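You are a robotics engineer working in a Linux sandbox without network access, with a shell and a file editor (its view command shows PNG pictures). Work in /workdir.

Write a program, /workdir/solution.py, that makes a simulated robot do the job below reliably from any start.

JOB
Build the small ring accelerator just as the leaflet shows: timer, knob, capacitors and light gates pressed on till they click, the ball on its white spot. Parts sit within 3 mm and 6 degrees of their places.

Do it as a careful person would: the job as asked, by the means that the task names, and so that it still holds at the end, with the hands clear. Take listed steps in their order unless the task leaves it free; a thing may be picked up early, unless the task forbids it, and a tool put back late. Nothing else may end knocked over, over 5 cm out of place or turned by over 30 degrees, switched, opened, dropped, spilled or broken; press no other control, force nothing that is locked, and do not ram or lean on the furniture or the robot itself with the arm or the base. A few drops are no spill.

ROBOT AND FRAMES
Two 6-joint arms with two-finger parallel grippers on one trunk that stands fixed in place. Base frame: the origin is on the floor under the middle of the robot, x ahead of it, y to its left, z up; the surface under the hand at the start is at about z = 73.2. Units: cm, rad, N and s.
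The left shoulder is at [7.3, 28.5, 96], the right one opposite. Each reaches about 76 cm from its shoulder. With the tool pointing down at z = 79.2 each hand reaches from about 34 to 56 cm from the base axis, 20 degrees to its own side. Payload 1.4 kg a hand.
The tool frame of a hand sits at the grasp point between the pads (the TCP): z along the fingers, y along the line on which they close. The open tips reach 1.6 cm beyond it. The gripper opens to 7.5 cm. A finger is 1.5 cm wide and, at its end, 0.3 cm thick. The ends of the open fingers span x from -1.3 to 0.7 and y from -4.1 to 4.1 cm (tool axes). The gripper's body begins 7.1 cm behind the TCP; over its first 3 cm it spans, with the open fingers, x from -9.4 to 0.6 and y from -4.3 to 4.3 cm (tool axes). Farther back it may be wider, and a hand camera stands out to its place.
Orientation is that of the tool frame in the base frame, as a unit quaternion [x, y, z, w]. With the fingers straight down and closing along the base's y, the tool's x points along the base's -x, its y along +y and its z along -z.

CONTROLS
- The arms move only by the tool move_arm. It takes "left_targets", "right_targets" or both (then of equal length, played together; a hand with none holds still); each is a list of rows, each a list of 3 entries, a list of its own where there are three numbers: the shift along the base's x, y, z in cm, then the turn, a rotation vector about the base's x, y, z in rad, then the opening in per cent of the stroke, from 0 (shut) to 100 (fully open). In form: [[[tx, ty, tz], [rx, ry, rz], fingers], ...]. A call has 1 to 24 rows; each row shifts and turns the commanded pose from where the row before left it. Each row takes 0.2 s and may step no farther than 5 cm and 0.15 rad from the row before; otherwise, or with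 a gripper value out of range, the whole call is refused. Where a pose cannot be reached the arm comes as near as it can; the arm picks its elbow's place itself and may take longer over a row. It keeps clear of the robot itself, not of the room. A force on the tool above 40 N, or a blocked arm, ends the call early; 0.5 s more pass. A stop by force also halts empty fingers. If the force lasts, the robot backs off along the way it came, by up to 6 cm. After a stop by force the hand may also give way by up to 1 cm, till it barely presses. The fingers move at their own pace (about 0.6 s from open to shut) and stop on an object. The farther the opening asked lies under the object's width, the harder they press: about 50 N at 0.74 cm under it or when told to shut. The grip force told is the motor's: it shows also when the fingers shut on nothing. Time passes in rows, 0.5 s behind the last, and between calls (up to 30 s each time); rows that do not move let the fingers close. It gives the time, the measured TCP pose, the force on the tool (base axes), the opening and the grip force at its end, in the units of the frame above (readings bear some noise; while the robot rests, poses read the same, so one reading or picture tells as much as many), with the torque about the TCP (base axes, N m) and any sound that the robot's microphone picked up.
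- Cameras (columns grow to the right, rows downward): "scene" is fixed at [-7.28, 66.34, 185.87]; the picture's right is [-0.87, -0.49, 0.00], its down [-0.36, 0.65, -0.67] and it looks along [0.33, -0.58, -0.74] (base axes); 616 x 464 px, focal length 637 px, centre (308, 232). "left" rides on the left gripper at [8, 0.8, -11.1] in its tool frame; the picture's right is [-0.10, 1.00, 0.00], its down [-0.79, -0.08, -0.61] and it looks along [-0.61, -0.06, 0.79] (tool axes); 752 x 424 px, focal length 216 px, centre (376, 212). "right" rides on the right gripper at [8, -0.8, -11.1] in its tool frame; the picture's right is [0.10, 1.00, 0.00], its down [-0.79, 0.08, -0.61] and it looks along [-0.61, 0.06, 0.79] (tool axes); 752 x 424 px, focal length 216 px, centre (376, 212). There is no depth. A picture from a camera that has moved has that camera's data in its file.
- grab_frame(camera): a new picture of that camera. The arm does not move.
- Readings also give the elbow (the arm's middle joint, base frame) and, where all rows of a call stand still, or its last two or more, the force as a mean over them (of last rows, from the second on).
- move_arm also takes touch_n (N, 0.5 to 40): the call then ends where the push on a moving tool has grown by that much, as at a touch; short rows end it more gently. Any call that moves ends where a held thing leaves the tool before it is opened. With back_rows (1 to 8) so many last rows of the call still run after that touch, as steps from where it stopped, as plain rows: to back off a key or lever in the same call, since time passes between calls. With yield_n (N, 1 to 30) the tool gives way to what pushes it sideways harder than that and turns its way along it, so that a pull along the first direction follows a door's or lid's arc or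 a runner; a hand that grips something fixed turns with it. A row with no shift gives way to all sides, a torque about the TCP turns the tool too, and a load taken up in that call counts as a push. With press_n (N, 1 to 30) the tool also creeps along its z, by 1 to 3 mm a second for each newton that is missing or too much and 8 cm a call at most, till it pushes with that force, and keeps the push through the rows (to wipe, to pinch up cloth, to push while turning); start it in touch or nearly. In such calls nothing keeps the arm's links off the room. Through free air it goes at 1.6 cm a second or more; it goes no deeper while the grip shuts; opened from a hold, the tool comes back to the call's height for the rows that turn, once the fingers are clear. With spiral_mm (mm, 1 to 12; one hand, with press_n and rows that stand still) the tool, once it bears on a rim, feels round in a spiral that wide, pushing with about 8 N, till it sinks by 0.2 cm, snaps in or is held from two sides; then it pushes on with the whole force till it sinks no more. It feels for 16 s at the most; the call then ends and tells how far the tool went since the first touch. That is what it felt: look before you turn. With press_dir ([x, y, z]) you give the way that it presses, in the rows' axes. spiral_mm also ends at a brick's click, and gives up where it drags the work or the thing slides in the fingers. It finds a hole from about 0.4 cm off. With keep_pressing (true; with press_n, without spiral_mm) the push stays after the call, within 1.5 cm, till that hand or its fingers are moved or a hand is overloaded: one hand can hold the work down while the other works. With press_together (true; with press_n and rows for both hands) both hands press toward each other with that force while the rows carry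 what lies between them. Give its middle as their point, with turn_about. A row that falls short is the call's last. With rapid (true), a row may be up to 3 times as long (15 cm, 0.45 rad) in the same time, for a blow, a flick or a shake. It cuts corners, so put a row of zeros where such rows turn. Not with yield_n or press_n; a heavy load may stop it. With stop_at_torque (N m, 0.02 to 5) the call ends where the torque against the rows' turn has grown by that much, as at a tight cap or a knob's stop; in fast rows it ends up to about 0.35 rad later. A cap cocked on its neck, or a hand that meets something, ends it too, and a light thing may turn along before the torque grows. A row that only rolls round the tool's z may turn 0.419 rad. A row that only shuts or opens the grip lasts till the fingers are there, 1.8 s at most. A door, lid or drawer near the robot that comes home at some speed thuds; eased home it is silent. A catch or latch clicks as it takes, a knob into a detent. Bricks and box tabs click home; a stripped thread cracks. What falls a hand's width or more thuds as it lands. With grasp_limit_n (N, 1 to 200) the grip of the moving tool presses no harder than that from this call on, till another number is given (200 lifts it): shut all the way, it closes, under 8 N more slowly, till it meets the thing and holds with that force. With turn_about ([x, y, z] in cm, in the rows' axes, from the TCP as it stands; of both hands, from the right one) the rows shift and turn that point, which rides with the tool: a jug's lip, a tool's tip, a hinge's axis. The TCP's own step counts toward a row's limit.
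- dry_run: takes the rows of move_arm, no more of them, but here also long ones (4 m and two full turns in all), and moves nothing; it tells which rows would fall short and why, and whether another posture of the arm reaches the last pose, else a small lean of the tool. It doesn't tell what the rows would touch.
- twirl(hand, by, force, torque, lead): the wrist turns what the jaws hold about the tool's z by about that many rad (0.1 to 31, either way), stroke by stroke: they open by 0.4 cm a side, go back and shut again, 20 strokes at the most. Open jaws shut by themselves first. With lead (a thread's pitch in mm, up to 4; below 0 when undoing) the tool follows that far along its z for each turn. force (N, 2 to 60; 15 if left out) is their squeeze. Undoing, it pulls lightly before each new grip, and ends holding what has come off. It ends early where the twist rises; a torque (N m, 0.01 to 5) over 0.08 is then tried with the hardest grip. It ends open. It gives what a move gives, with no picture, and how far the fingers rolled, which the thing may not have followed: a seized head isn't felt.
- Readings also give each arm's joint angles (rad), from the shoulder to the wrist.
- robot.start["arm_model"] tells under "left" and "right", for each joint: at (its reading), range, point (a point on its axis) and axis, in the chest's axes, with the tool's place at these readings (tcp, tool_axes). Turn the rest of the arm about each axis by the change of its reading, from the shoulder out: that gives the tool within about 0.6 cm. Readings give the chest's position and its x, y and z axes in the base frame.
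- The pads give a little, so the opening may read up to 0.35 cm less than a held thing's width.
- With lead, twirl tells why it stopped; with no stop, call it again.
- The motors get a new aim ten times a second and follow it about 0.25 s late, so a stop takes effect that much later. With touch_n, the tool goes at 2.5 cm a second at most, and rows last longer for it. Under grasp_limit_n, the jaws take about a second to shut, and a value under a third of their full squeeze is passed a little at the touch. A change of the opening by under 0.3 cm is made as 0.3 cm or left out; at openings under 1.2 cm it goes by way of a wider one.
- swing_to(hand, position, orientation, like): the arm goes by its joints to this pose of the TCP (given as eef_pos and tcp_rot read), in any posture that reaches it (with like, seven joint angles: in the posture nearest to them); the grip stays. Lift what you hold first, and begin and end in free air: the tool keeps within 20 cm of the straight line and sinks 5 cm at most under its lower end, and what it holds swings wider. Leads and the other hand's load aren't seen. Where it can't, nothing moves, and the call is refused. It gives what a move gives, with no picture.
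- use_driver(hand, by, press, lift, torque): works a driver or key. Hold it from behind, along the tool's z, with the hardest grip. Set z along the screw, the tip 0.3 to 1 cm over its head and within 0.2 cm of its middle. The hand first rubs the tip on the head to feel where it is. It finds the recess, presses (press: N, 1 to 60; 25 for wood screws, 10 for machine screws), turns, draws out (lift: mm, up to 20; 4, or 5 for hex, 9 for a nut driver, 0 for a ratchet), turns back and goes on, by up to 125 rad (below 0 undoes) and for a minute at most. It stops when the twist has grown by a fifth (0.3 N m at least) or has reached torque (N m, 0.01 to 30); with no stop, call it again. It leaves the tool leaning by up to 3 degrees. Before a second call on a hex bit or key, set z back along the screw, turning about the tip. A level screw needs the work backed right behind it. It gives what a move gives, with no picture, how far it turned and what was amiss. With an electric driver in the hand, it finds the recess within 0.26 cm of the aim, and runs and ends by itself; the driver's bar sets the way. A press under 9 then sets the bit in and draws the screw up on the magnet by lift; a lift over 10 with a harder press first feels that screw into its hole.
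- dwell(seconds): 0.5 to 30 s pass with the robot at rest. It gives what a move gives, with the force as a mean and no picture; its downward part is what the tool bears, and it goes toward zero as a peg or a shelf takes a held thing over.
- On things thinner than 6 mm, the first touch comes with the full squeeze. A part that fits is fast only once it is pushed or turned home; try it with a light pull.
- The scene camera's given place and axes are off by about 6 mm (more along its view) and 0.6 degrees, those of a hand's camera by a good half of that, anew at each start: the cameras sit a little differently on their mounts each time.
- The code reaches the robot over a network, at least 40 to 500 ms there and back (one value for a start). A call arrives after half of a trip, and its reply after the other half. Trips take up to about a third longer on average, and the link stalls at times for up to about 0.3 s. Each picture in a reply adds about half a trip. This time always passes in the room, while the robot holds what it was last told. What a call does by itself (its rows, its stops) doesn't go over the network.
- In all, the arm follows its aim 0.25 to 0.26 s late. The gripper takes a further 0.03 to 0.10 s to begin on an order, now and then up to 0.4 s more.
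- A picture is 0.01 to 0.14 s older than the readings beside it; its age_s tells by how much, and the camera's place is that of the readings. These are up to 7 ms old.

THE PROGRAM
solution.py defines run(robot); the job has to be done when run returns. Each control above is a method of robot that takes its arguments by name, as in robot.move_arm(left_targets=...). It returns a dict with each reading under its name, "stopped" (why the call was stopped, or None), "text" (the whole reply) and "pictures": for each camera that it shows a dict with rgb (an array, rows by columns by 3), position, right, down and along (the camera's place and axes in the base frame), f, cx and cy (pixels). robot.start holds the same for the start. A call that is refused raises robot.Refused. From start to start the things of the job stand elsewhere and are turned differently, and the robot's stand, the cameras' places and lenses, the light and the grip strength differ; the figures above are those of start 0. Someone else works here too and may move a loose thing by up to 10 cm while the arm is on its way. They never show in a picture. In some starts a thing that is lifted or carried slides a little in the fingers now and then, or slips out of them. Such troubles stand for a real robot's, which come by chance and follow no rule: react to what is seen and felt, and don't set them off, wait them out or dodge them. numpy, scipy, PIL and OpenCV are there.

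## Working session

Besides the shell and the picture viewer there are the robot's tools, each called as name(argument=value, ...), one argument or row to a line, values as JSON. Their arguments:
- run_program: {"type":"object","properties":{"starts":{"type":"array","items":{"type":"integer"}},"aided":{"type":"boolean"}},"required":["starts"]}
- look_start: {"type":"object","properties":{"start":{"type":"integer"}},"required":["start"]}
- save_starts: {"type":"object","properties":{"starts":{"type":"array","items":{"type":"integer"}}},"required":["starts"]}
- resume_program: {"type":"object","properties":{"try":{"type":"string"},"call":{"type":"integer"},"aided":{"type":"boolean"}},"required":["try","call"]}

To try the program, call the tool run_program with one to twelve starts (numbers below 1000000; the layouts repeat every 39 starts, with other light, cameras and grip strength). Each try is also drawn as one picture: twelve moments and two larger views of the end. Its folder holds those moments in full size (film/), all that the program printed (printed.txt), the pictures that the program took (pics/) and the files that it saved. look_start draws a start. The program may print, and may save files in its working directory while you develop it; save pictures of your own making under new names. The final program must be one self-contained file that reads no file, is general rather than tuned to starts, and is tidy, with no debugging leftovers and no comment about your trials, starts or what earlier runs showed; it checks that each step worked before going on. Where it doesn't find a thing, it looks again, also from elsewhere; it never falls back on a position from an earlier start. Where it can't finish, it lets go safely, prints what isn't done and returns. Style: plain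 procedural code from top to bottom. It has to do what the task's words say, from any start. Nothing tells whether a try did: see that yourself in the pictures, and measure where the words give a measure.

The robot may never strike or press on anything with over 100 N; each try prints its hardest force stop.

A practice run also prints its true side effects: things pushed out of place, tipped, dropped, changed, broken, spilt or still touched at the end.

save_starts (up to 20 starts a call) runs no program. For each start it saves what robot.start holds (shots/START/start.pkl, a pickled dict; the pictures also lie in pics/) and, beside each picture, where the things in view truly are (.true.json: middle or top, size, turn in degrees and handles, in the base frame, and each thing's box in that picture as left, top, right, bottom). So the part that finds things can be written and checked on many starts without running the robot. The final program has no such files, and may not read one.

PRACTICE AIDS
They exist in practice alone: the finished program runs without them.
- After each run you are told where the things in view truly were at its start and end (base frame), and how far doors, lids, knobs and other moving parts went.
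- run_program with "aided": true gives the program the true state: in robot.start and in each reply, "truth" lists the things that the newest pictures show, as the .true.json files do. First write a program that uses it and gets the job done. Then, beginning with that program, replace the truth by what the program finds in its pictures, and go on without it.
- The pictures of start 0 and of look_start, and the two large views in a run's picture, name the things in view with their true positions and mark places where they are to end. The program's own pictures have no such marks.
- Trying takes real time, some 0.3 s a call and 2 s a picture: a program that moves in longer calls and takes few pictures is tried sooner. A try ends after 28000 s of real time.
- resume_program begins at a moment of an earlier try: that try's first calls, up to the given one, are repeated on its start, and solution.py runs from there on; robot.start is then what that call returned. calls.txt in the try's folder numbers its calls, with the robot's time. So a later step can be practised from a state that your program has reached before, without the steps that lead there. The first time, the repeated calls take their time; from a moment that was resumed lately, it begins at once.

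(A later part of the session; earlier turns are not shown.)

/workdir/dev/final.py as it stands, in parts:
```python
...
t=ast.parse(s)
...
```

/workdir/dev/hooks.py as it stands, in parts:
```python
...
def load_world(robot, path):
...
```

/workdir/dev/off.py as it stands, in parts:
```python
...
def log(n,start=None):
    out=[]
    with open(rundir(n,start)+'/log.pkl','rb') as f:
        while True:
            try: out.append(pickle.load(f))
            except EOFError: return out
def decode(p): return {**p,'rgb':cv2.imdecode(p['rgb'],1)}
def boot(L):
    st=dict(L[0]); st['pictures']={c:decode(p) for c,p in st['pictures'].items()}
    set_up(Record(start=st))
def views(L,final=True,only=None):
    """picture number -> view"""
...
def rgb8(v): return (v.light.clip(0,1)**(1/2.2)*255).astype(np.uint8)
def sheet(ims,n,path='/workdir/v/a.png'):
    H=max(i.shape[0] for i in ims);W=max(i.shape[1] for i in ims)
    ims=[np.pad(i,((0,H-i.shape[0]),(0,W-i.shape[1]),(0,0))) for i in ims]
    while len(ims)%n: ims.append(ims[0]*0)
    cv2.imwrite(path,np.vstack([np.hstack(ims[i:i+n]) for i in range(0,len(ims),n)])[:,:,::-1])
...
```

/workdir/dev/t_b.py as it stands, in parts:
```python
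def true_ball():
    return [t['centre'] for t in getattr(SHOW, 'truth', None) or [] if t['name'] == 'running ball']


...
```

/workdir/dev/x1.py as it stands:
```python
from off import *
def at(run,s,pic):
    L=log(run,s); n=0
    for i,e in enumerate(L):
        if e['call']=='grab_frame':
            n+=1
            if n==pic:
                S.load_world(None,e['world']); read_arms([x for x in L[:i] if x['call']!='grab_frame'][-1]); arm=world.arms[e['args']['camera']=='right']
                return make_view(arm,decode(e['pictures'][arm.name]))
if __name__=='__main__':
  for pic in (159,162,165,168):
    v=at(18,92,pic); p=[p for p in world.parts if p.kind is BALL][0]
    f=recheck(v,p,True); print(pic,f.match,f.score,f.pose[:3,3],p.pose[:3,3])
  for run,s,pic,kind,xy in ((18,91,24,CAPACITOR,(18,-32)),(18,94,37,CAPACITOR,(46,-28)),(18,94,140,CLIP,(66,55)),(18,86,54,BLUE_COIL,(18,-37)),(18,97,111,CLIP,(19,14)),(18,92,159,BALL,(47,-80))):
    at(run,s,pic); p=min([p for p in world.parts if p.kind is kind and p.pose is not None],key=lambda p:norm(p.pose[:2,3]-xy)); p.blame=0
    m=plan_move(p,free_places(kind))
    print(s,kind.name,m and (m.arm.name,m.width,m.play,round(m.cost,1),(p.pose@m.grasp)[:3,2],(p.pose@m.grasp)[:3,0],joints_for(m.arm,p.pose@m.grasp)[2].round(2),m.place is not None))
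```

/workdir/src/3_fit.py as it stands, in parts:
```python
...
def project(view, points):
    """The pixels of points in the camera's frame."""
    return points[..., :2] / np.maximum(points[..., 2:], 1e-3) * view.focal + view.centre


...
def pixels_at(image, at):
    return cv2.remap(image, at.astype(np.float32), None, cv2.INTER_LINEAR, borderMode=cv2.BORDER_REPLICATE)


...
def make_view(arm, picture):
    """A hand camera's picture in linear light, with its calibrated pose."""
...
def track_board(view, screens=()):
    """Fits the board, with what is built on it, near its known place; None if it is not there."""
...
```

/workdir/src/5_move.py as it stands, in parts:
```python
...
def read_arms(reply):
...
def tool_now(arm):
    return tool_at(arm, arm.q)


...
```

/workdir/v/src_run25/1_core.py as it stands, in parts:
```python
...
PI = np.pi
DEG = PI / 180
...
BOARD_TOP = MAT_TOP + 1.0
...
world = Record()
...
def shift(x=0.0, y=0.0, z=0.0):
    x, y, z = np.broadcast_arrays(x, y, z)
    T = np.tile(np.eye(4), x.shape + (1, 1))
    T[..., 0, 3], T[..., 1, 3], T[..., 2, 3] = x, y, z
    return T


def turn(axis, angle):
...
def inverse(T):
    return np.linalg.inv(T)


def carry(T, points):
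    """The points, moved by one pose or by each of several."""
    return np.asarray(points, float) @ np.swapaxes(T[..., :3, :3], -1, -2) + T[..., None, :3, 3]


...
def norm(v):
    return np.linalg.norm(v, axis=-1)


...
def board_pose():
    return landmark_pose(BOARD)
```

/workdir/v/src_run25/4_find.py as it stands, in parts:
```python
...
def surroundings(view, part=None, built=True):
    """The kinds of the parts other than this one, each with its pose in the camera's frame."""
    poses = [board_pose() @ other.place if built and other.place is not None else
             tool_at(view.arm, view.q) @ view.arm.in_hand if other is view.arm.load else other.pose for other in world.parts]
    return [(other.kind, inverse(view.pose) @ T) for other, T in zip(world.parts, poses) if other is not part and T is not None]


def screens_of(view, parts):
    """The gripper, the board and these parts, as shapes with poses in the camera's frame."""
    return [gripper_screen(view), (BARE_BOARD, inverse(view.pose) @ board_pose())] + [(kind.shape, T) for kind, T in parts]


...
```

```bash
cd /workdir; for s in 98 30 33 2 14 21 36 94; do echo "== $s"; grep -a "MOVE\|TROUBLE\|SLID\|shut\|MISSING" runs/027_start$s/notes.txt | grep -av "orange\|MOVE awkward" | cut -c1-170 | sed 's/\[\([0-9]*\)s c[0-9]* /[/' | awk '/MOVE ball/{f=1} f' | grep -a "TROUBLE\|placed\|down" ; done
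```

```text
== 98
[p33] SLID placed True [[42.1, -24.5, 76.9]] [ 42.53 -24.65  76.82]
[p36] SLID down [ 58.08 -58.2   73.7 ] [[57.6, -57.9, 73.7]]
[p43] TROUBLE the ball does not lie on its spot
[p44] TROUBLE the part is not where it was
[p50] SLID placed True [[42.1, -24.5, 76.9]] [ 42.53 -24.62  76.82]
[p53] SLID down [ 16.23 -64.56  73.7 ] [[15.7, -64.3, 73.7]]
[p60] TROUBLE the ball does not lie on its spot
[p61] TROUBLE the part is not where it was
[p67] SLID placed True [[42.1, -24.5, 76.9]] [ 42.52 -24.6   76.82]
[p70] SLID down [ 59.01 -23.96  73.7 ] [[58.5, -23.8, 73.7]]
[p72] TROUBLE the grasp does not suit the part as it lies
[p79] TROUBLE the ball does not lie on its spot
[p84] SLID placed True [[42.1, -24.5, 76.9]] [ 42.53 -24.61  76.82]
[p87] TROUBLE the hand would come down before the part [[41.0, -80.5, 76.2]]
[p90] TROUBLE there is no room to set the part down [[26.9, 10.6, 73.9]]
[p90] TROUBLE in recovery there is no room to set the part down
[p93] TROUBLE there is no room to set the part down [[26.8, 10.4, 73.9]]
[p93] TROUBLE in recovery there is no room to set the part down
== 30
[p41] TROUBLE the ball does not lie on its spot
[p46] SLID placed True [[36.8, -2.7, 76.9]] [36.35 -2.68 76.82]
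[p49] TROUBLE the way down is stopped: stopped in row 1 (left hand): the held thing left the tool; the commanded pose is now the measured one [[70.8, 18.0, 73.7
[p51] TROUBLE the grasp does not suit the part as it lies
[p58] SLID placed True [[36.9, -2.7, 76.9]] [36.35 -2.67 76.82]
[p61] SLID down [25.63 -4.32 73.7 ] [[26.1, -4.7, 73.7]]
[p67] SLID placed True [[36.8, -2.8, 76.9]] [36.36 -2.67 76.82]
[p70] SLID down [68.84 18.55 73.7 ] [[69.3, 18.4, 73.7]]
[p76] SLID placed True [[36.8, -2.8, 76.9]] [36.37 -2.68 76.82]
[p79] SLID down [67.12  4.84 73.7 ] [[67.6, 4.7, 73.7]]
== 33
[p31] TROUBLE the part does not show between the fingers
[p32] TROUBLE the grasp does not suit the part as it lies
[p37] SLID placed True [[45.3, -26.4, 76.9]] [ 46.03 -26.01  76.82]
[p39] TROUBLE the arm has not arrived: stopped in row 4 (right hand): the held thing left the tool; the commanded pose is now the measured one [[32.0, -83.0, 73
[p257] SLID placed False [] [ 46.08 -26.05  76.82]
== 2
[p36] SLID placed True [[38.5, -5.5, 76.9]] [39.04 -5.13 76.82]
[p39] SLID down [ 21.39 -21.58  73.7 ] [[20.6, -21.6, 73.7]]
[p45] SLID placed True [[38.4, -5.5, 76.9]] [39.05 -5.12 76.82]
[p48] SLID down [ 21.34 -22.66  73.7 ] [[20.4, -22.8, 73.7]]
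[p55] SLID placed True [[38.4, -5.5, 76.9]] [39.06 -5.11 76.82]
[p57] TROUBLE the arm has not arrived: stopped in row 23 (left hand): the held thing left the tool; the commanded pose is now the measured one [[57.1, 12.5, 73.
[p63] SLID placed True [[38.4, -5.5, 76.9]] [39.09 -5.15 76.82]
[p65] TROUBLE the fingers have not shut on the part [[38.5, -5.5, 76.9]]
[p68] SLID down [ 21.54 -25.31  73.7 ] [[20.7, -25.2, 73.7]]
== 14
[p31] TROUBLE the part does not show between the fingers
[p36] SLID placed True [[30.0, -30.1, 76.9]] [ 30.08 -30.5   76.82]
[p39] SLID down [ 65.78 -43.5   73.7 ] [[65.5, -43.2, 73.7]]
[p45] SLID placed True [[30.1, -30.2, 76.9]] [ 30.09 -30.5   76.82]
[p48] SLID down [ 20.67 -30.77  73.7 ] [[20.5, -30.4, 73.7]]
[p55] SLID placed True [[30.0, -30.2, 76.9]] [ 30.1  -30.5   76.82]
[p58] SLID down [ 65.49 -33.27  73.7 ] [[65.3, -32.8, 73.7]]
[p64] SLID placed True [[30.0, -30.2, 76.9]] [ 30.1  -30.51  76.82]
[p67] SLID down [ 40.68 -81.51  73.7 ] [[40.6, -81.0, 73.7]]
== 21
[p32] TROUBLE the part does not show between the fingers
[p40] SLID placed True [[30.3, -37.3, 76.9]] [ 30.51 -37.3   76.82]
[p43] SLID down [ 44.69 -86.74  73.7 ] [[44.2, -86.8, 73.7]]
[p52] SLID placed True [[30.3, -37.4, 76.9]] [ 30.5  -37.3   76.82]
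[p55] SLID down [ 59.41 -70.21  73.7 ] [[59.0, -70.3, 73.7]]
[p63] SLID placed True [[30.3, -37.4, 76.9]] [ 30.5  -37.3   76.82]
[p66] SLID down [ 52.62 -81.92  73.9 ] [[52.5, -82.1, 73.9]]
[p72] TROUBLE no grasp suits the part
[p82] TROUBLE the fingers have not shut on the part
[p84] TROUBLE the fingers have not shut on the part
[p107] TROUBLE the grasp does not suit the part as it lies
[p116] SLID placed True [[30.3, -37.4, 76.9]] [ 30.48 -37.31  76.82]
== 36
[p33] SLID placed True [[29.6, -23.7, 76.9]] [ 29.75 -23.91  76.82]
[p36] SLID down [ 57.25 -22.44  73.7 ] [[56.9, -22.1, 73.7]]
[p38] TROUBLE the grasp does not suit the part as it lies
[p45] SLID placed True [[29.5, -23.7, 76.9]] [ 29.74 -23.92  76.82]
[p48] SLID down [ 45.82 -71.25  73.7 ] [[46.1, -70.8, 73.7]]
[p54] SLID placed True [[29.5, -23.6, 76.9]] [ 29.73 -23.92  76.82]
[p57] SLID down [ 59.47 -58.41  73.7 ] [[59.4, -58.1, 73.7]]
[p68] TROUBLE the ball does not lie on its spot
[p70] TROUBLE the part is not where it was
[p72] TROUBLE no grasp suits the part
[p73] TROUBLE no grasp suits the part
[p82] TROUBLE the part is not where it was
[p91] TROUBLE the part is not where it was
[p100] TROUBLE the grasp does not suit the part as it lies
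[p127] TROUBLE the part is not where it was
[p127] SLID placed False [[30.3, -23.6, 77.6]] [ 29.75 -23.93  76.82]
== 94
[p37] SLID placed True [[49.3, -1.6, 76.9]] [48.2  -1.89 76.82]
[p38] TROUBLE the grasp does not suit the part as it lies [[49.3, -1.6, 76.9]]
[p41] SLID down [ 69.12 -19.73  73.7 ] [[70.1, -19.5, 73.7]]
[p47] SLID placed True [[49.2, -1.6, 76.9]] [48.22 -1.89 76.82]
[p48] TROUBLE the grasp does not suit the part as it lies [[49.2, -1.6, 76.9]]
[p51] TROUBLE the hand would come down before the part [[64.0, -37.2, 76.8]]
[p54] TROUBLE there is no room to set the part down [[33.0, -12.4, 73.9]]
[p54] TROUBLE in recovery there is no room to set the part down
[p60] SLID placed True [[49.2, -1.6, 76.9]] [48.22 -1.91 76.82]
[p61] TROUBLE the grasp does not suit the part as it lies [[49.2, -1.6, 76.9]]
[p64] SLID down [ 68.44 -10.75  73.7 ] [[69.5, -10.4, 73.7]]
[p66] TROUBLE the grasp does not suit the part as it lies
[p71] SLID placed True [[49.3, -1.6, 76.9]] [48.21 -1.91 76.82]
[p72] TROUBLE the grasp does not suit the part as it lies [[49.3, -1.6, 76.9]]
[p75] SLID down [ 61.09 -41.36  73.7 ] [[62.2, -41.1, 73.7]]
```

```bash
cd /workdir; grep -a "MOVE\|TROUBLE\|SLID\|shut\|TEXT\|found ball\|caged" runs/027_start33/notes.txt | cut -c1-190 | tail -50
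```

```text
[134s c53 p24] found ball [ 51.51 -82.2   73.71] 0.7
[134s c53 p24] MOVE orange coil right [ 28.23 -56.58  75.21] 4.6 1.0 to [ 45.85 -29.65  74.2 ] True 0.44 [ 0.04  0.17 -0.99]
[147s c60 p26]   shut 4.43 51.1 [ 0.67 -1.51  0.7  -0.02 -0.02  0.1 ]
[188s c83 p29] MOVE ball right [ 51.51 -82.2   73.71] 1.4 1.0 to [ 46.02 -26.01  77.42] True 11.07 [ 0.54 -0.54 -0.64]
[211s c101 p31] TROUBLE the part does not show between the fingers
[216s c105 p31] MOVE ball right [ 51.55 -81.69  73.74] 1.4 1.0 to [ 46.02 -26.01  77.42] True 9.71 [ 0.38 -0.67 -0.64]
[222s c109 p32] TROUBLE the grasp does not suit the part as it lies
[224s c111 p32] MOVE ball right [ 51.69 -82.08  73.67] 1.4 1.0 to [ 46.02 -26.01  77.42] True 14.2 [ 0.54 -0.55 -0.64]
[244s c129 p34] SLID touch 0.05 0.3 0.08 0.74 [ 2.4 -3.8  0.1]
[245s c130 p34]   shut 1.3 8.4 [ 0.02 -0.11  6.77 -0.1  -1.44 -0.16]
[267s c144 p36]   caged 1.69 [  0.09   0.61 -10.46  -0.02  -0.01  -0.07]
[274s c149 p37] SLID placed True [[45.3, -26.4, 76.9]] [ 46.03 -26.01  76.82]
[274s c149 p37] MOVE ball right [ 46.03 -26.01  76.82] (np.int64(1), np.int64(3)) 1.0 33.35 [-0.   -0.07 -1.  ]
[295s c162 p39]   shut 1.3 9.5 [ 0.54 -0.77  2.95 -0.11  0.09  0.11]
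[295s c162 p39] MOVE awkward right 1 [ 33.08 -80.49  73.7 ] 0.12
[304s c164 p39] TEXT ['stopped in row 4 (right hand): the held thing left the tool; the commanded pose is now the measured one']
[304s c164 p39] TROUBLE the arm has not arrived: stopped in row 4 (right hand): the held thing left the tool; the commanded pose is now the measured one [[32.0, -83.0, 73.5]]
[306s c165 p39] TEXT ['heard: thud, thud']
[1428s c645 p257] found ball [ 68.03 -17.37  73.7 ] 0.63
[1428s c645 p257] SLID placed False [] [ 46.08 -26.05  76.82]
```

```bash
cd /workdir; cat dev/n.sh dev/ps.py dev/s.py; dev/n.sh 27 98 38 44 | cut -c1-200 | grep -av "   lower\|   settle\|   rise" ; sed -n 318,345p src/2_shapes.py
```

```text
#!/bin/bash
# n.sh run start [from-call [to-call]] : notes without the noise
cd /workdir/runs/$(printf %03d $1)_start$2
awk -v a=${3:-0} -v b=${4:-99999} '{c=$2; sub(/^c/,"",c); if ($1 !~ /^\[/ || (c+0>=a && c+0<=b)) print}' notes.txt | grep -v -e "head pan" -e '\] seen' -e '\] learn' -e CHECKPOINT | sed -E 's/^\[[0-9]+s /[/; s/ +/ /g; s/\[ /[/g; s/(\.[0-9])[0-9]+/\1/g' | cut -c1-170
# ps.py run start first count [step] [crop] : sheet of the program's own pictures
import sys,glob,cv2,json,numpy as np
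d=f'/workdir/runs/{int(sys.argv[1]):03d}_start{sys.argv[2]}/pics'
fs=sorted(glob.glob(d+'/*.png'),key=lambda f:int(f.split('/')[-1].split('_')[0]))
num=lambda f:int(f.split('/')[-1].split('_')[0])
if ',' in sys.argv[3]: fs=[f for f in fs if num(f) in map(int,sys.argv[3].strip(',').split(','))]
else: fs=[f for f in fs if num(f)>=int(sys.argv[3])][::int(sys.argv[5]) if len(sys.argv)>5 else 1][:int(sys.argv[4])]
ims=[]; n=3 if len(fs)>4 else 2
for f in fs:
    im=cv2.imread(f)[::-1,::-1].copy(); j=json.load(open(f[:-3]+'json'))
    if n==3: im=cv2.resize(im,None,fx=.66,fy=.66,interpolation=cv2.INTER_AREA)
    cv2.putText(im,f"{num(f)} {np.round(j['position']).astype(int)}",(4,16),0,.5,(0,255,255),1); ims.append(im)
while len(ims)%n: ims.append(ims[0]*0)
cv2.imwrite('/workdir/v/a.png',np.vstack([np.hstack(ims[i:i+n]) for i in range(0,len(ims),n)]))
# s.py run start pattern [pattern...] : sheet of overlays; pattern = pic[:tag]
import sys,glob,cv2,numpy as np
d=f'/workdir/runs/{int(sys.argv[1]):03d}_start{sys.argv[2]}/show'; ims=[]; size=330
for p in sys.argv[3:]:
    n,_,t=p.partition(':'); fs=sorted(glob.glob(f'{d}/{int(n):03d}_*{t}*.jpg'))
    for f in fs[-1:]:
        im=cv2.imread(f); k=size/max(im.shape[:2]); im=cv2.resize(im,None,fx=k,fy=k,interpolation=cv2.INTER_AREA)
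        ims.append(np.pad(im,((0,size-im.shape[0]),(0,size-im.shape[1]),(0,0))))
n=min(4,len(ims))
while len(ims)%n: ims.append(ims[0]*0)
cv2.imwrite('/workdir/v/a.png',np.vstack([np.hstack(ims[i:i+n]) for i in range(0,len(ims),n)]))
    places = [shift(x) @ turn("z", k * PI / 2) @ CURVE_MIDDLE for k, x in enumerate((5, -5, -5, 5))]
    return make_kind("track curve", "grey", curve_shape(), (-0.7, 0, 1.2), grasps + pinches("z", TRACK_HEIGHT, [(0, 0, 1.3)], 1),
                     places, rims=[TRACK_HEIGHT, PIN_HEIGHT], berth=0.15)


HALF_LAP = np.concatenate([shift(np.arange(-5, 5, 0.2), -8), shift(x=5) @ turn("z", np.arange(0, PI, 0.025)) @ shift(y=-8)])
TRACK_LINE = shift(z=1.92 + BALL_RADIUS) @ np.concatenate([HALF_LAP, turn("z", PI) @ HALF_LAP])


def ball_kind():
    """Its place is tilted, so that the fingers lean away from the coil. The last two grasps take it from the track."""
    white_spot = shift(3.65, -8, 1.92 + BALL_RADIUS) @ turn("y", 4 * DEG)
    kind = make_kind("ball", "pale", ball_shape(), (0, 0, 0), [], [white_spot], 24, drop=0.85, squeeze=7)
    kind.tools = np.array([turn("y", PI) @ shift(x, 0, depth - FINGER_TIP)
                           for x, depth in ((-0.02, 0.28), (-0.25, 0.25), (-0.3, 0.1), (0.05, -0.35), (-0.4, -0.35))])
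    kind.widths, kind.costs = np.full(5, 2 * BALL_RADIUS), np.array([0, 1.5, 3, 30, 36])
    kind.twins = np.concatenate([kind.twins @ turn("y", pitch * DEG) for pitch in range(-50, 31, 10)])
    kind.rests = shift(z=[BALL_RADIUS])
    return kind


SIDEWAYS = ((1, 0, 0), (0, 0, -1))
TIMER = make_kind("timer", "purple", timer_shape(), (0, 0, 1.2),
                  pinches("y", 4, [(0, 0, 1.6)]) + pinches("y", 4, [(-1.5, 0, 1.6), (1.5, 0, 1.6)], 1)
                  + pinches("x", 6.4, [(0, 0, 1.6)], 1) + pinches("z", TIMER_HEIGHT, [(-0.5, 0, 1.2)], 1),
                  [shift()], rims=[SOCKET_HEIGHT], clicks=True)
CAPACITOR = make_kind("capacitor", "red", capacitor_shape(), (0, 0, 1.7),
                      pinches("y", 4, [(0, 0, 1.8)])
```

```bash
cd /workdir; f(){ awk -v a=$2 -v b=$3 '{p=$3; gsub(/[p\]]/,"",p); if (p+0>=a && p+0<=b) print}' runs/027_start$1/notes.txt | grep -av "   lower\|   rise\|learn\|CHECK\|recheck\|seen" | sed -E 's/^\[[0-9]+s /[/; s/ +/ /g; s/\[ /[/g' | cut -c1-170; }; f 98 39 44; python dev/ps.py 27 98 40,41,42,43,44,45; ls runs/027_start98/pics | sed -n 78,92p
```

```text
[c164 p39] refit 0.56 0.56 [0.37 -0.19 -0.49 0. -0. -0. ] free -0.17 [-0.43 -0.36 -0.15 0. -0. 0.01]
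[c164 p39] SLID touch 0.08 -0.0 0.16 0.4 [2.9 -1.3 1.1]
[c165 p39] shut 1.29 7.2 [0.47 -0.02 0.96 -0.37 0.48 -0.31]
[c167 p40] refit 0.44 0.64 [0.21 -0.01 -0.54 0. 0.01 -0.01] free -0.13 [0.45 -0.07 -0.7 0.01 0.08 0.04]
[c167 p40] settle [0.66 1.08 -7.35 -0.14 0.22 -0.06]
[c171 p41] refit 0.56 0.63 [0.18 0.03 -0.78 -0. 0.01 -0. ] free -0.13 [0.49 0.09 -1.05 -0. 0.02 -0.49]
[c171 p41] settle [1.3 0.52 -0. 0.32 -0.65 0.12]
[c172 p41] settle [0.61 -0.34 1.4 0.26 -0.32 0.01]
[c173 p41] settle [0.5 -0.67 1.3 -0.31 -0.08 0.08]
[c181 p41] held at [0.38 1.17 -2.51 0.07 -0.25 0.07] False
[c182 p41] settle [-0.64 1.16 -0. 0.11 -0.19 0.07]
[c185 p41] caged 1.69 [-0.43 0.79 -3.62 0.21 -0.06 -0.05]
[c190 p42] in track (0.57, 0.79, array([3.82, -7.92, 2.6 ]))
[c192 p43] in track (0.59, 0.67, array([3.88, -8. , 2.62]))
[c192 p43] TROUBLE the ball does not lie on its spot
[c194 p43] MOVE ball right [42.49 -24.26 76.86] 1.4 1.0 to [42.52 -24.64 77.42] True 8.35 [0.64 0.08 -0.77]
[c196 p44] in track None
[c196 p44] in track None
[c196 p44] TROUBLE the part is not where it was
160_right.png
176_right.json
176_right.png
178_right.json
178_right.png
191_right.json
191_right.png
195_right.json
195_right.png
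199_right.json
199_right.png
219_right.json
219_right.png
222_right.json
222_right.png
```

```bash
cd /workdir; for r in 020 022 026 027; do for d in runs/${r}_start*; do grep -a "caged\|in track" $d/notes.txt | grep -a -A1 caged | grep -av "^--" | sed -E 's/^\[[0-9]+s c[0-9]+ /[/; s/ +/ /g; s/\[ /[/g; s/array//; s/(\.[0-9][0-9])[0-9]+/\1/g' | paste - - | sed "s/^/${d#runs/} /" | awk '{$1=$1};1' | cut -c1-140; done; done | awk '{print $1,$2,$4,$5,$6,$7,$(NF-4),$(NF-3),$(NF-2),$(NF-1)}' | column -t | head -110
```

```text
bash: column: command not found
```

```bash
cd /workdir; f(){ awk -v a=$2 -v b=$3 '{p=$3; gsub(/[p\]]/,"",p); if (p+0>=a && p+0<=b) print}' runs/027_start$1/notes.txt | grep -av "   lower\|   rise\|learn\|CHECK\|recheck\|seen" | sed -E 's/^\[[0-9]+s /[/; s/ +/ /g; s/\[ /[/g' | cut -c1-170; }; f 36 60 74; python dev/s.py 27 36 64:hand 65:hand 66:board 67:board 68:board 69:board 70:board 71:board
```

```text
[c293 p60] settle [-0.05 -4.23 -0. 0.2 0.59 -0.42]
[c304 p61] refit 0.44 0.49 [-0.92 -0.02 0.83 0. 0. -0.04] free 0.12 [-2.12 0.36 -1.65 -0. -0. 0.25]
[c304 p61] SLID touch 0.13 0.5 0.07 0.61 [0.5 -1.3 0.1]
[c305 p61] settle [-3.67 1.65 -0. -0.2 -0.29 0.28]
[c313 p62] refit 0.51 0.66 [1.25 0.06 -1.02 -0. 0. -0. ] free 0.05 [-1.78 -0.57 -1.27 0. -0. 0.02]
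[c313 p62] SLID touch 0.06 0.45 -0.0 0.66 [1.1 -0.8 0.5]
[c314 p62] settle [-2.9 -0.13 -0. 0.38 0.14 -0.37]
[c315 p62] settle [-1.81 -0.44 -1.09 0.31 0.13 -0.42]
[c325 p63] refit 0.56 0.73 [0.23 0.42 -0.15 -0. 0. -0. ] free -0.08 [-0.13 0.84 0.01 -0. -0. -0.01]
[c325 p63] SLID touch 0.13 0.23 0.09 0.55 [3.7 -1.9 -1.6]
[c326 p63] shut 1.27 9.9 [-0.68 -0.21 3.7 0.07 -0.53 -0.01]
[c328 p64] refit 0.53 0.72 [-0.22 -0.17 -0.54 -0.02 0.02 -0.81] free -0.15 [-0.52 -0.13 -0.48 -0.06 -0.11 0.41]
[c328 p64] settle [-0.13 1.8 -9.7 0.31 -0.06 1.07]
[c331 p65] refit 0.49 0.66 [-0.11 0.15 -0.59 0.03 0. 0.02] free -0.13 [-0.65 0.26 -0.48 -0.03 -0.14 -0.02]
[c331 p65] settle [0.52 -0.28 -3.53 -0.44 -0.38 -0.76]
[c332 p65] settle [-0.63 -0.67 -0.85 -0.2 0.19 -0.3 ]
[c340 p65] held at [-0.64 -1.17 -5.7 -0.08 -0.16 -0.13] False
[c341 p65] settle [-1.4 -0.91 0. -0.18 0.06 -0.13]
[c342 p65] settle [-1.52 -0.44 -0. -0.18 0.06 -0.02]
[c343 p65] settle [-1.48 0.2 0.01 -0.22 0.22 0.27]
[c344 p65] settle [-1.31 -0.32 0.03 -0.21 0.24 -0.13]
[c345 p65] settle [-0.68 -0.93 -0.01 -0.02 0.13 -0.02]
[c346 p65] settle [-0.97 -0.02 0.2 -0.03 0.19 0.21]
[c349 p65] caged 1.7 [-0.9 -1.7 -6.86 -0.16 0.29 -0.25]
[c354 p66] in track None
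[c356 p67] in track None
[c358 p68] in track (0.48, 0.62, array([3.22, -8.05, 2.63]))
[c358 p68] TROUBLE the ball does not lie on its spot
[c362 p69] in track None
[c362 p69] found ball [32.57 -23.32 74.83] 0.81
[c362 p69] MOVE ball right [32.57 -23.32 74.83] 1.4 1.0 to [29.73 -23.91 77.42] True 5.95 [-0.17 0.05 -0.99]
[c364 p70] in track None
[c364 p70] TROUBLE the part is not where it was
[c368 p71] in track None
[c368 p71] found ball [31.78 -23.3 75.16] 0.82
[c370 p72] in track None
[c370 p72] found ball [32.01 -23.33 74.57] 0.76
[c370 p72] TROUBLE no grasp suits the part
[c374 p73] TROUBLE no grasp suits the part
[c378 p74] in track None
```

```bash
cd /workdir; cat > dev/bz.py <<'E'
from off import *
# zoom on the ball's spot
run,s=int(sys.argv[1]),int(sys.argv[2]); pics=list(map(int,sys.argv[3].split(',')))
L=log(run,s); boot(L); V=views(L,final=False,only=pics); ims=[]
for n,v in V.items():
    world.state=v.state
    p=project(v,carry(inverse(v.pose)@board_pose(),[(3.6,-8,2.8)]))[0]; d=carry(inverse(v.pose)@board_pose(),[(3.6,-8,2.8)])[0,2]
    r=4*v.focal/d; k=170/r
    im=cv2.warpAffine(rgb8(v),np.array([[-k,0,170+k*p[0]],[0,-k,170+k*p[1]]]),(340,340),flags=cv2.INTER_CUBIC)
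    cv2.putText(im,f'p{n} '+str([t['centre'] for t in v.truth or [] if t['name']=='running ball']),(4,14),0,.4,(255,255,0)); ims.append(im)
sheet(ims,4)
E
cd dev; python bz.py 27 36 64,65,66,67,68,69,70,71
```

```text
(no output)
```

View /workdir/v/a.png

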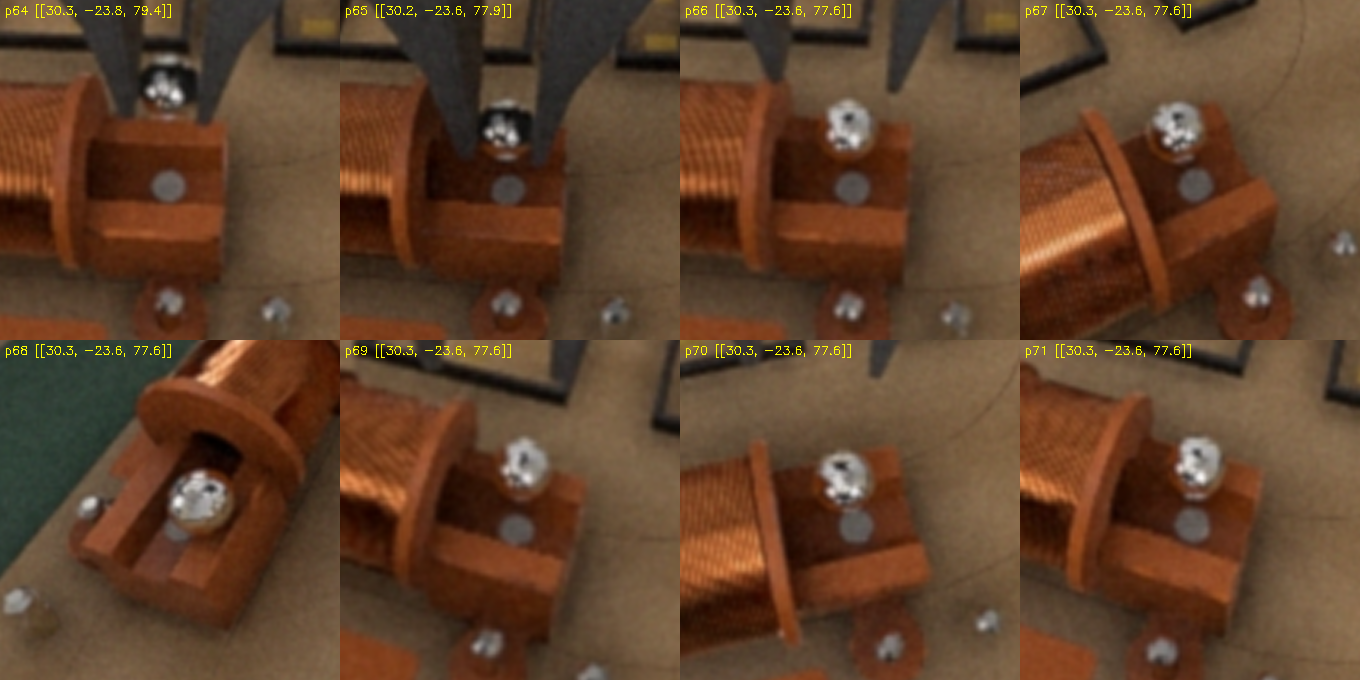

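```bash
cd /workdir; cat > dev/bh.py <<'E'
from x1 import *
# believed and true place of the ball in the hand
def rows(run,s):
    L=log(run,s); n=0; out=[]; last=None
    for i,e in enumerate(L):
        if e['call']!='grab_frame': last=e; continue
        n+=1; w=e['world']
        a=[a for a in w['arms'] if a['load'] is not None and w['parts'][a['load']]['kind']=='ball']
        tb=[t for t in e.get('truth') or [] if t['name']=='running ball']; bd=[t for t in e.get('truth') or [] if t['name']=='ring board']
        if not a or not tb or not bd: continue
        S.load_world(None,w); read_arms(last); arm=[a for a in world.arms if a.load is not None][0]
        Tb=shift(*bd[0]['centre'][:2],BOARD_TOP)@turn('z',bd[0].get('yaw',bd[0].get('turn'))*DEG)
        true=carry(inverse(Tb),[tb[0]['centre']])[0]; T=inverse(board_pose())@tool_now(arm)
        if norm(true[:2]-[3.6,-8])>2.5: continue
        bel=arm.in_hand[:3,3]; tr=carry(inverse(T),[true])[0]
        print(run,s,'p%d'%n,arm.name,'believed',bel,'true',tr,'diff',tr-bel,'tool z',T[:3,2],'x',T[:3,0])
if __name__=='__main__':
    for s in sys.argv[2:]: rows(int(sys.argv[1]),int(s))
E
cd dev; python - <<'E'
from off import *
L=log(27,36); print([t for t in L[0]['truth'] if t['name']=='ring board'])
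E
```

```text
[{'name': 'ring board', 'centre': [37.3, -19.6, 74.7], 'size': [35.2, 25.6, 2.9], 'yaw': -86.0, 'tilt': 0, 'foot_top_z': [73.2, 76.1]}]
```

```bash
cd /workdir/dev; python bh.py 27 36 98 30 21 | cut -c1-175 | sed 's/  */ /g'
```

```text
27 36 p31 right believed [0.37 0. 0.83] true [-0.02 0.13 1.13] diff [-0.39 0.13 0.3 ] tool z [-0.08 0.01 -1. ] x [-0. -1. -0.01]
27 36 p32 right believed [ 0.36 -0.06 0.75] true [-0.05 0.12 1.11] diff [-0.41 0.17 0.36] tool z [-0.07 0.01 -1. ] x [-0. -1. -0.01]
27 36 p43 right believed [ 0.01 -0. 1.09] true [-0.4 -0.03 1.32] diff [-0.41 -0.03 0.23] tool z [-0.07 -0.16 -0.98] x [ 0.01 -0.99 0.16]
27 36 p44 right believed [-0. -0. 1.07] true [-0.36 0.01 1.25] diff [-0.35 0.02 0.18] tool z [-0.07 -0.18 -0.98] x [ 0.01 -0.98 0.18]
27 36 p52 right believed [ 0.15 -0. 0.86] true [ 0.2 -0.13 1.02] diff [ 0.05 -0.13 0.16] tool z [-0.07 0. -1. ] x [-0.01 -1. -0. ]
27 36 p53 right believed [0.16 0.02 0.79] true [ 0.2 -0.1 1.02] diff [ 0.04 -0.12 0.22] tool z [-0.07 -0. -1. ] x [ 0.01 -1. 0. ]
27 36 p64 right believed [ 0.33 -0. 0.93] true [-0.31 -0.15 1.44] diff [-0.63 -0.15 0.51] tool z [-0.07 0.01 -1. ] x [-0.01 -1. -0.01]
27 36 p65 right believed [ 0.37 -0.02 0.96] true [-0.32 -0.13 1.4 ] diff [-0.7 -0.11 0.45] tool z [-0.08 0. -1. ] x [ 0.01 -1. -0.01]
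27 98 p31 right believed [0.13 0. 0.8 ] true [ 0.28 -0.18 0.97] diff [ 0.15 -0.18 0.18] tool z [-0.07 -0. -1. ] x [ 0. 1. -0.]
27 98 p32 right believed [0.14 0. 0.84] true [ 0.23 -0.19 0.95] diff [ 0.08 -0.2 0.1 ] tool z [-0.07 -0. -1. ] x [-0.01 1. -0. ]
27 98 p40 right believed [-0.04 0. 1.17] true [-0.2 -0.13 1.3 ] diff [-0.16 -0.13 0.12] tool z [-0.07 0.01 -1. ] x [-0. 1. 0.01]
27 98 p41 right believed [-0.03 -0. 1.23] true [-0.16 -0.07 1.31] diff [-0.13 -0.07 0.08] tool z [-0.07 0.02 -1. ] x [0. 1. 0.02]
27 98 p48 right believed [-0.12 0. 1.51] true [-0.03 0.02 1.43] diff [ 0.09 0.02 -0.08] tool z [-0.15 0.33 -0.93] x [-0.22 0.91 0.36]
27 98 p49 right believed [-0.07 -0.03 1.69] true [-0.05 0.05 1.31] diff [ 0.01 0.08 -0.38] tool z [-0.15 0.33 -0.93] x [-0.21 0.91 0.36]
27 98 p57 right believed [-0.01 0. 0.98] true [ 0.3 -0.02 0.76] diff [ 0.31 -0.02 -0.22] tool z [-0.06 0. -1. ] x [0. 1. 0.]
27 98 p58 right believed [ 0.02 -0.01 1.06] true [ 0.25 -0.12 0.79] diff [ 0.23 -0.1 -0.26] tool z [-0.07 0. -1. ] x [0.01 1. 0. ]
27 98 p65 right believed [0.1 0. 1.96] true [0.31 0.06 1.54] diff [ 0.21 0.06 -0.42] tool z [-0.15 0.33 -0.93] x [-0.22 0.91 0.35]
27 98 p66 right believed [0.27 0. 1.77] true [ 0.42 -0.01 1.55] diff [ 0.15 -0.02 -0.23] tool z [-0.16 0.34 -0.93] x [-0.22 0.91 0.36]
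27 98 p76 right believed [-0.05 -0. 1.19] true [ 0.1 -0.15 1.09] diff [ 0.16 -0.15 -0.1 ] tool z [-0.11 0.15 -0.98] x [-0.23 0.96 0.17]
27 98 p77 right believed [-0.07 0. 1.19] true [ 0.04 -0.07 1.04] diff [ 0.11 -0.08 -0.15] tool z [-0.11 0.16 -0.98] x [-0.25 0.95 0.18]
27 98 p82 right believed [-0.08 0. 1.43] true [-0.05 0. 1.34] diff [ 0.03 0. -0.08] tool z [-0.15 0.33 -0.93] x [-0.22 0.91 0.35]
27 98 p83 right believed [-0.08 -0.03 1.4 ] true [-0.11 0.05 1.38] diff [-0.03 0.08 -0.02] tool z [-0.15 0.33 -0.93] x [-0.22 0.91 0.36]
27 30 p38 right believed [0.01 0. 0.81] true [-0.16 -0.03 1.48] diff [-0.17 -0.03 0.66] tool z [-0.07 0.02 -1. ] x [-0.26 -0.97 -0. ]
27 30 p39 right believed [0.44 0.03 1. ] true [-0.2 0.03 1.46] diff [-0.64 -0. 0.46] tool z [-0.08 0. -1. ] x [-0.25 -0.97 0.02]
27 30 p44 left believed [0.15 0. 1.42] true [ 0.23 -0.13 1.23] diff [ 0.09 -0.13 -0.18] tool z [-0.1 0.15 -0.98] x [-0.26 0.95 0.17]
27 30 p45 left believed [ 0.14 -0.01 1.45] true [0.08 0.03 1.16] diff [-0.06 0.04 -0.29] tool z [-0.11 0.17 -0.98] x [-0.24 0.95 0.19]
27 30 p56 left believed [ 0.18 -0. 1.05] true [0.24 0.16 0.82] diff [ 0.07 0.16 -0.23] tool z [-0.06 0.16 -0.99] x [-0.01 -0.99 -0.16]
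27 30 p57 left believed [0.19 0. 1.07] true [0.26 0.12 0.73] diff [ 0.07 0.11 -0.34] tool z [-0.07 0.17 -0.98] x [-0.01 -0.99 -0.17]
27 30 p65 right believed [0.23 0. 0.94] true [0.16 0.05 1.11] diff [-0.07 0.05 0.17] tool z [-0.07 0.01 -1. ] x [ 0.01 -1. -0.01]
27 30 p66 right believed [0.21 0.01 0.95] true [0.18 0.07 1.15] diff [-0.03 0.06 0.2 ] tool z [-0.07 -0. -1. ] x [-0.01 -1. 0. ]
27 30 p74 left believed [ 0.17 -0. 0.86] true [ 0.3 -0.16 0.94] diff [ 0.13 -0.16 0.08] tool z [-0.11 0.16 -0.98] x [-0.25 0.95 0.18]
27 30 p75 left believed [0.23 0.04 0.93] true [ 0.33 -0.15 0.98] diff [ 0.1 -0.19 0.05] tool z [-0.11 0.16 -0.98] x [-0.24 0.95 0.18]
27 21 p38 right believed [ 0.14 -0. 0.94] true [-0.2 -0.17 1.33] diff [-0.34 -0.17 0.39] tool z [-0.11 -0.16 -0.98] x [-0.25 -0.95 0.19]
27 21 p39 right believed [0.24 0. 1.07] true [-0.14 -0.02 1.39] diff [-0.37 -0.02 0.32] tool z [-0.11 -0.16 -0.98] x [-0.24 -0.95 0.18]
27 21 p50 right believed [ 0.4 -0. 0.31] true [ 0.23 -0.11 0.79] diff [-0.17 -0.11 0.48] tool z [-0.06 0.01 -1. ] x [ 0. -1. -0.01]
27 21 p51 right believed [ 0.53 -0.03 0.56] true [ 0.19 -0.03 0.89] diff [-0.34 -0. 0.33] tool z [-0.08 0.01 -1. ] x [ 0. -1. -0.01]
27 21 p61 right believed [0.08 0. 0.98] true [-0.02 -0.09 1.24] diff [-0.09 -0.09 0.26] tool z [-0.07 0.01 -1. ] x [-0. -1. -0.01]
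27 21 p62 right believed [0.13 0.02 1.09] true [-0.07 -0.12 1.21] diff [-0.2 -0.14 0.12] tool z [-0.07 0.02 -1. ] x [ 0. -1. -0.03]
27 21 p114 right believed [ 0.14 -0. 0.9 ] true [ 0.04 -0.08 1.06] diff [-0.1 -0.08 0.16] tool z [-0.07 -0.17 -0.98] x [ 0.01 -0.98 0.17]
27 21 p115 right believed [0.34 0.03 1.01] true [ 0.13 -0.11 1.05] diff [-0.21 -0.13 0.04] tool z [-0.07 -0.17 -0.98] x [ 0.02 -0.99 0.17]
```

```bash
cd /workdir; python dev/s.py 27 36 61:grasp 62:grasp 63:grasp 64:hand 65:hand 31:hand 32:hand 44:hand; cp v/a.png v/b.png; python dev/s.py 27 30 37:grasp 38:hand 39:hand 66:hand; python - <<'E'
import cv2,numpy as np
cv2.imwrite('/workdir/v/a.png',np.vstack([cv2.imread('/workdir/v/b.png'),cv2.imread('/workdir/v/a.png')]))
E
sed -n 205,232p src/2_shapes.py
```

```text
    add_arc(s, shift(z=1.7), 0.81)
    s.solids.append(cylinder(shift(), 0.81, 1.7))
    s.patches.append((cylinder(shift(), 0.3, 0), (0, 0, -1)))
    return finished(s)


BALL_RADIUS = 0.7


def ball_shape():
    """The bright part of the mirror ball. Each sample stands for the outline in one direction."""
    s = sketch(0.12)
    directions = [(turn("z", 2.4 * k) @ turn("y", np.arccos(1 - (k + 0.5) / 30)))[:3, 2] for k in range(60)]
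    s.samples = [np.r_[0, 0, 0.22, d, 0.52, 2, 0.6] for d in directions]
    s.solids.append(0.54 * np.array(directions) + [0, 0, 0.22])
    return finished(s)


def disc_shape():
    s = sketch()
    add_drum(s, shift(), 2.1, 0.7, foot=0.5)
    return finished(s)


FINGER_TIP = 1.55
FINGER_SECTIONS = np.array([(FINGER_TIP, -0.73, 0.3), (-1.1, -2.55, 0.76), (-4.9, -5.2, 2.35), (-6.2, -9.4, 2.55)])
```

View /workdir/v/a.png

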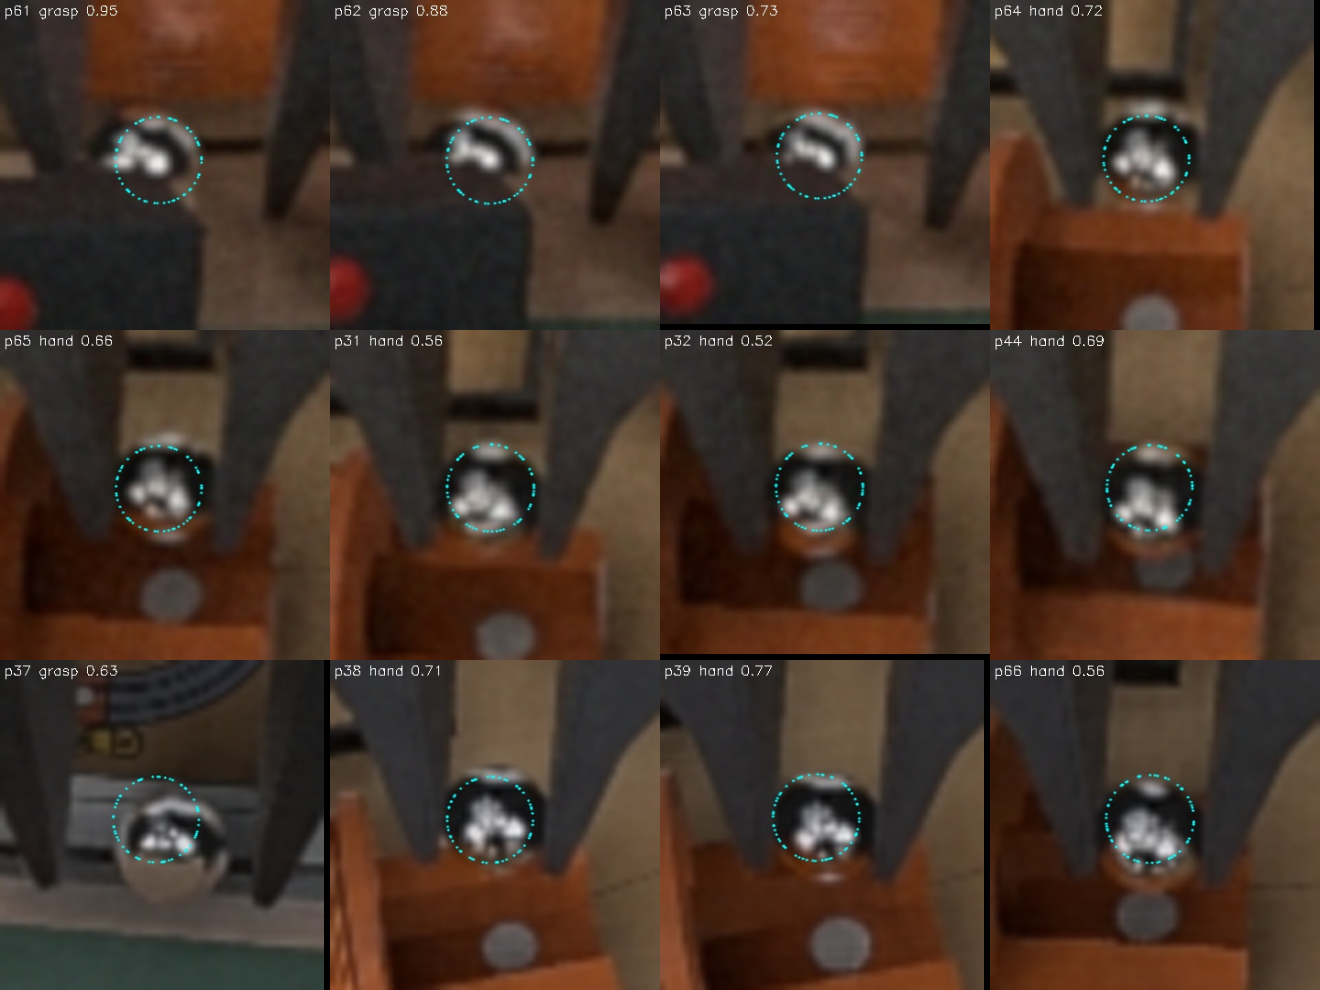

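```bash
cd /workdir/dev; cat > ws.py <<'E'
from x1 import *
S.note=lambda *a:None
res=[]
for s in (36,98,30,21,14,2,94):
    L=log(27,s); n=0; last=None
    for i,e in enumerate(L):
        if e['call']!='grab_frame': last=e; continue
        n+=1; w=e['world']
        if not any(p['kind']=='orange coil' and p['place'] is not None for p in w['parts']): continue
        if any(p['kind']=='ball' and p['place'] is not None for p in w['parts']): continue
        S.load_world(None,w); read_arms(last); arm=world.arms[e['args']['camera']=='right']; v=make_view(arm,decode(e['pictures'][arm.name]))
        T=inverse(v.pose)@board_pose(); eye=inverse(T)[:3,3]
        if norm(eye-[3.6,-8,2])>22 or abs(eye[1]+8)>0.62*eye[2]: continue
        f=track_board(v,screens_of(v,surroundings(v,built=False))[2:])
        if f is None: continue
        x,y=np.meshgrid(np.arange(2.7,4.5,.02),np.arange(-8.5,-7.5,.02)); P=project(v,carry(f.pose,np.dstack([x,y,0*x+1.92])))
        b=pixels_at(v.light[...,2]/(v.light[...,0]+.01),P); m=b>(b.max()+np.percentile(b,10))/2
        r=np.sqrt(m.sum()*.0004/PI)
        if .3<r<.5 and pixels_at(v.light[...,0],P)[m].max()<.35: res.append((x[m].mean(),y[m].mean(),r,*inverse(f.pose)[:3,3])); print(s,n,np.array(res[-1]))
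print(np.median(res,0))
E
python ws.py | tail -25
```

```text
21 51 [  3.6   -7.93   0.35   5.41 -16.15  15.63]
21 61 [  3.6   -7.91   0.38   5.35 -16.64  17.67]
21 62 [  3.59  -7.9    0.37   5.5  -16.53  16.34]
21 96 [  3.62  -7.99   0.4    4.9  -12.3   19.39]
21 114 [  3.62  -7.98   0.4    5.19 -13.87  18.15]
14 34 [  3.6   -7.96   0.39   3.19 -16.49  18.01]
14 35 [  3.6   -7.93   0.37   3.17 -16.61  16.47]
14 43 [  3.6   -7.93   0.38   5.6  -16.67  17.8 ]
14 44 [  3.61  -7.97   0.32   5.4  -16.78  16.47]
14 53 [  3.63  -7.96   0.4    5.42 -14.33  19.57]
14 62 [  3.62  -7.95   0.39   5.48 -14.28  19.68]
14 63 [  3.7   -7.94   0.35   5.57 -14.27  18.22]
2 29 [ 3.6  -8.02  0.39  7.68 -7.5  18.24]
2 34 [ 3.6  -8.03  0.39  4.04 -0.66 17.44]
2 35 [ 3.58 -8.    0.37  3.93 -0.55 15.6 ]
2 43 [ 3.6  -7.97  0.39  4.02 -0.55 17.19]
2 44 [ 3.61 -7.95  0.39  3.75 -0.55 15.46]
2 53 [ 3.59 -7.98  0.38  4.05 -0.56 17.17]
2 54 [ 3.6  -7.93  0.36  4.09 -0.59 15.63]
2 61 [  3.6   -7.94   0.4    4.11 -16.11  18.06]
2 62 [  3.59  -8.01   0.33   3.94 -16.27  16.4 ]
94 35 [ 3.62 -8.03  0.41  2.5  -2.12 19.12]
94 45 [ 3.62 -8.06  0.39  2.65 -2.31 19.29]
94 58 [ 3.58 -8.04  0.38  2.43 -1.91 19.38]
[  3.62  -7.98   0.39   4.33 -13.84  17.69]
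```

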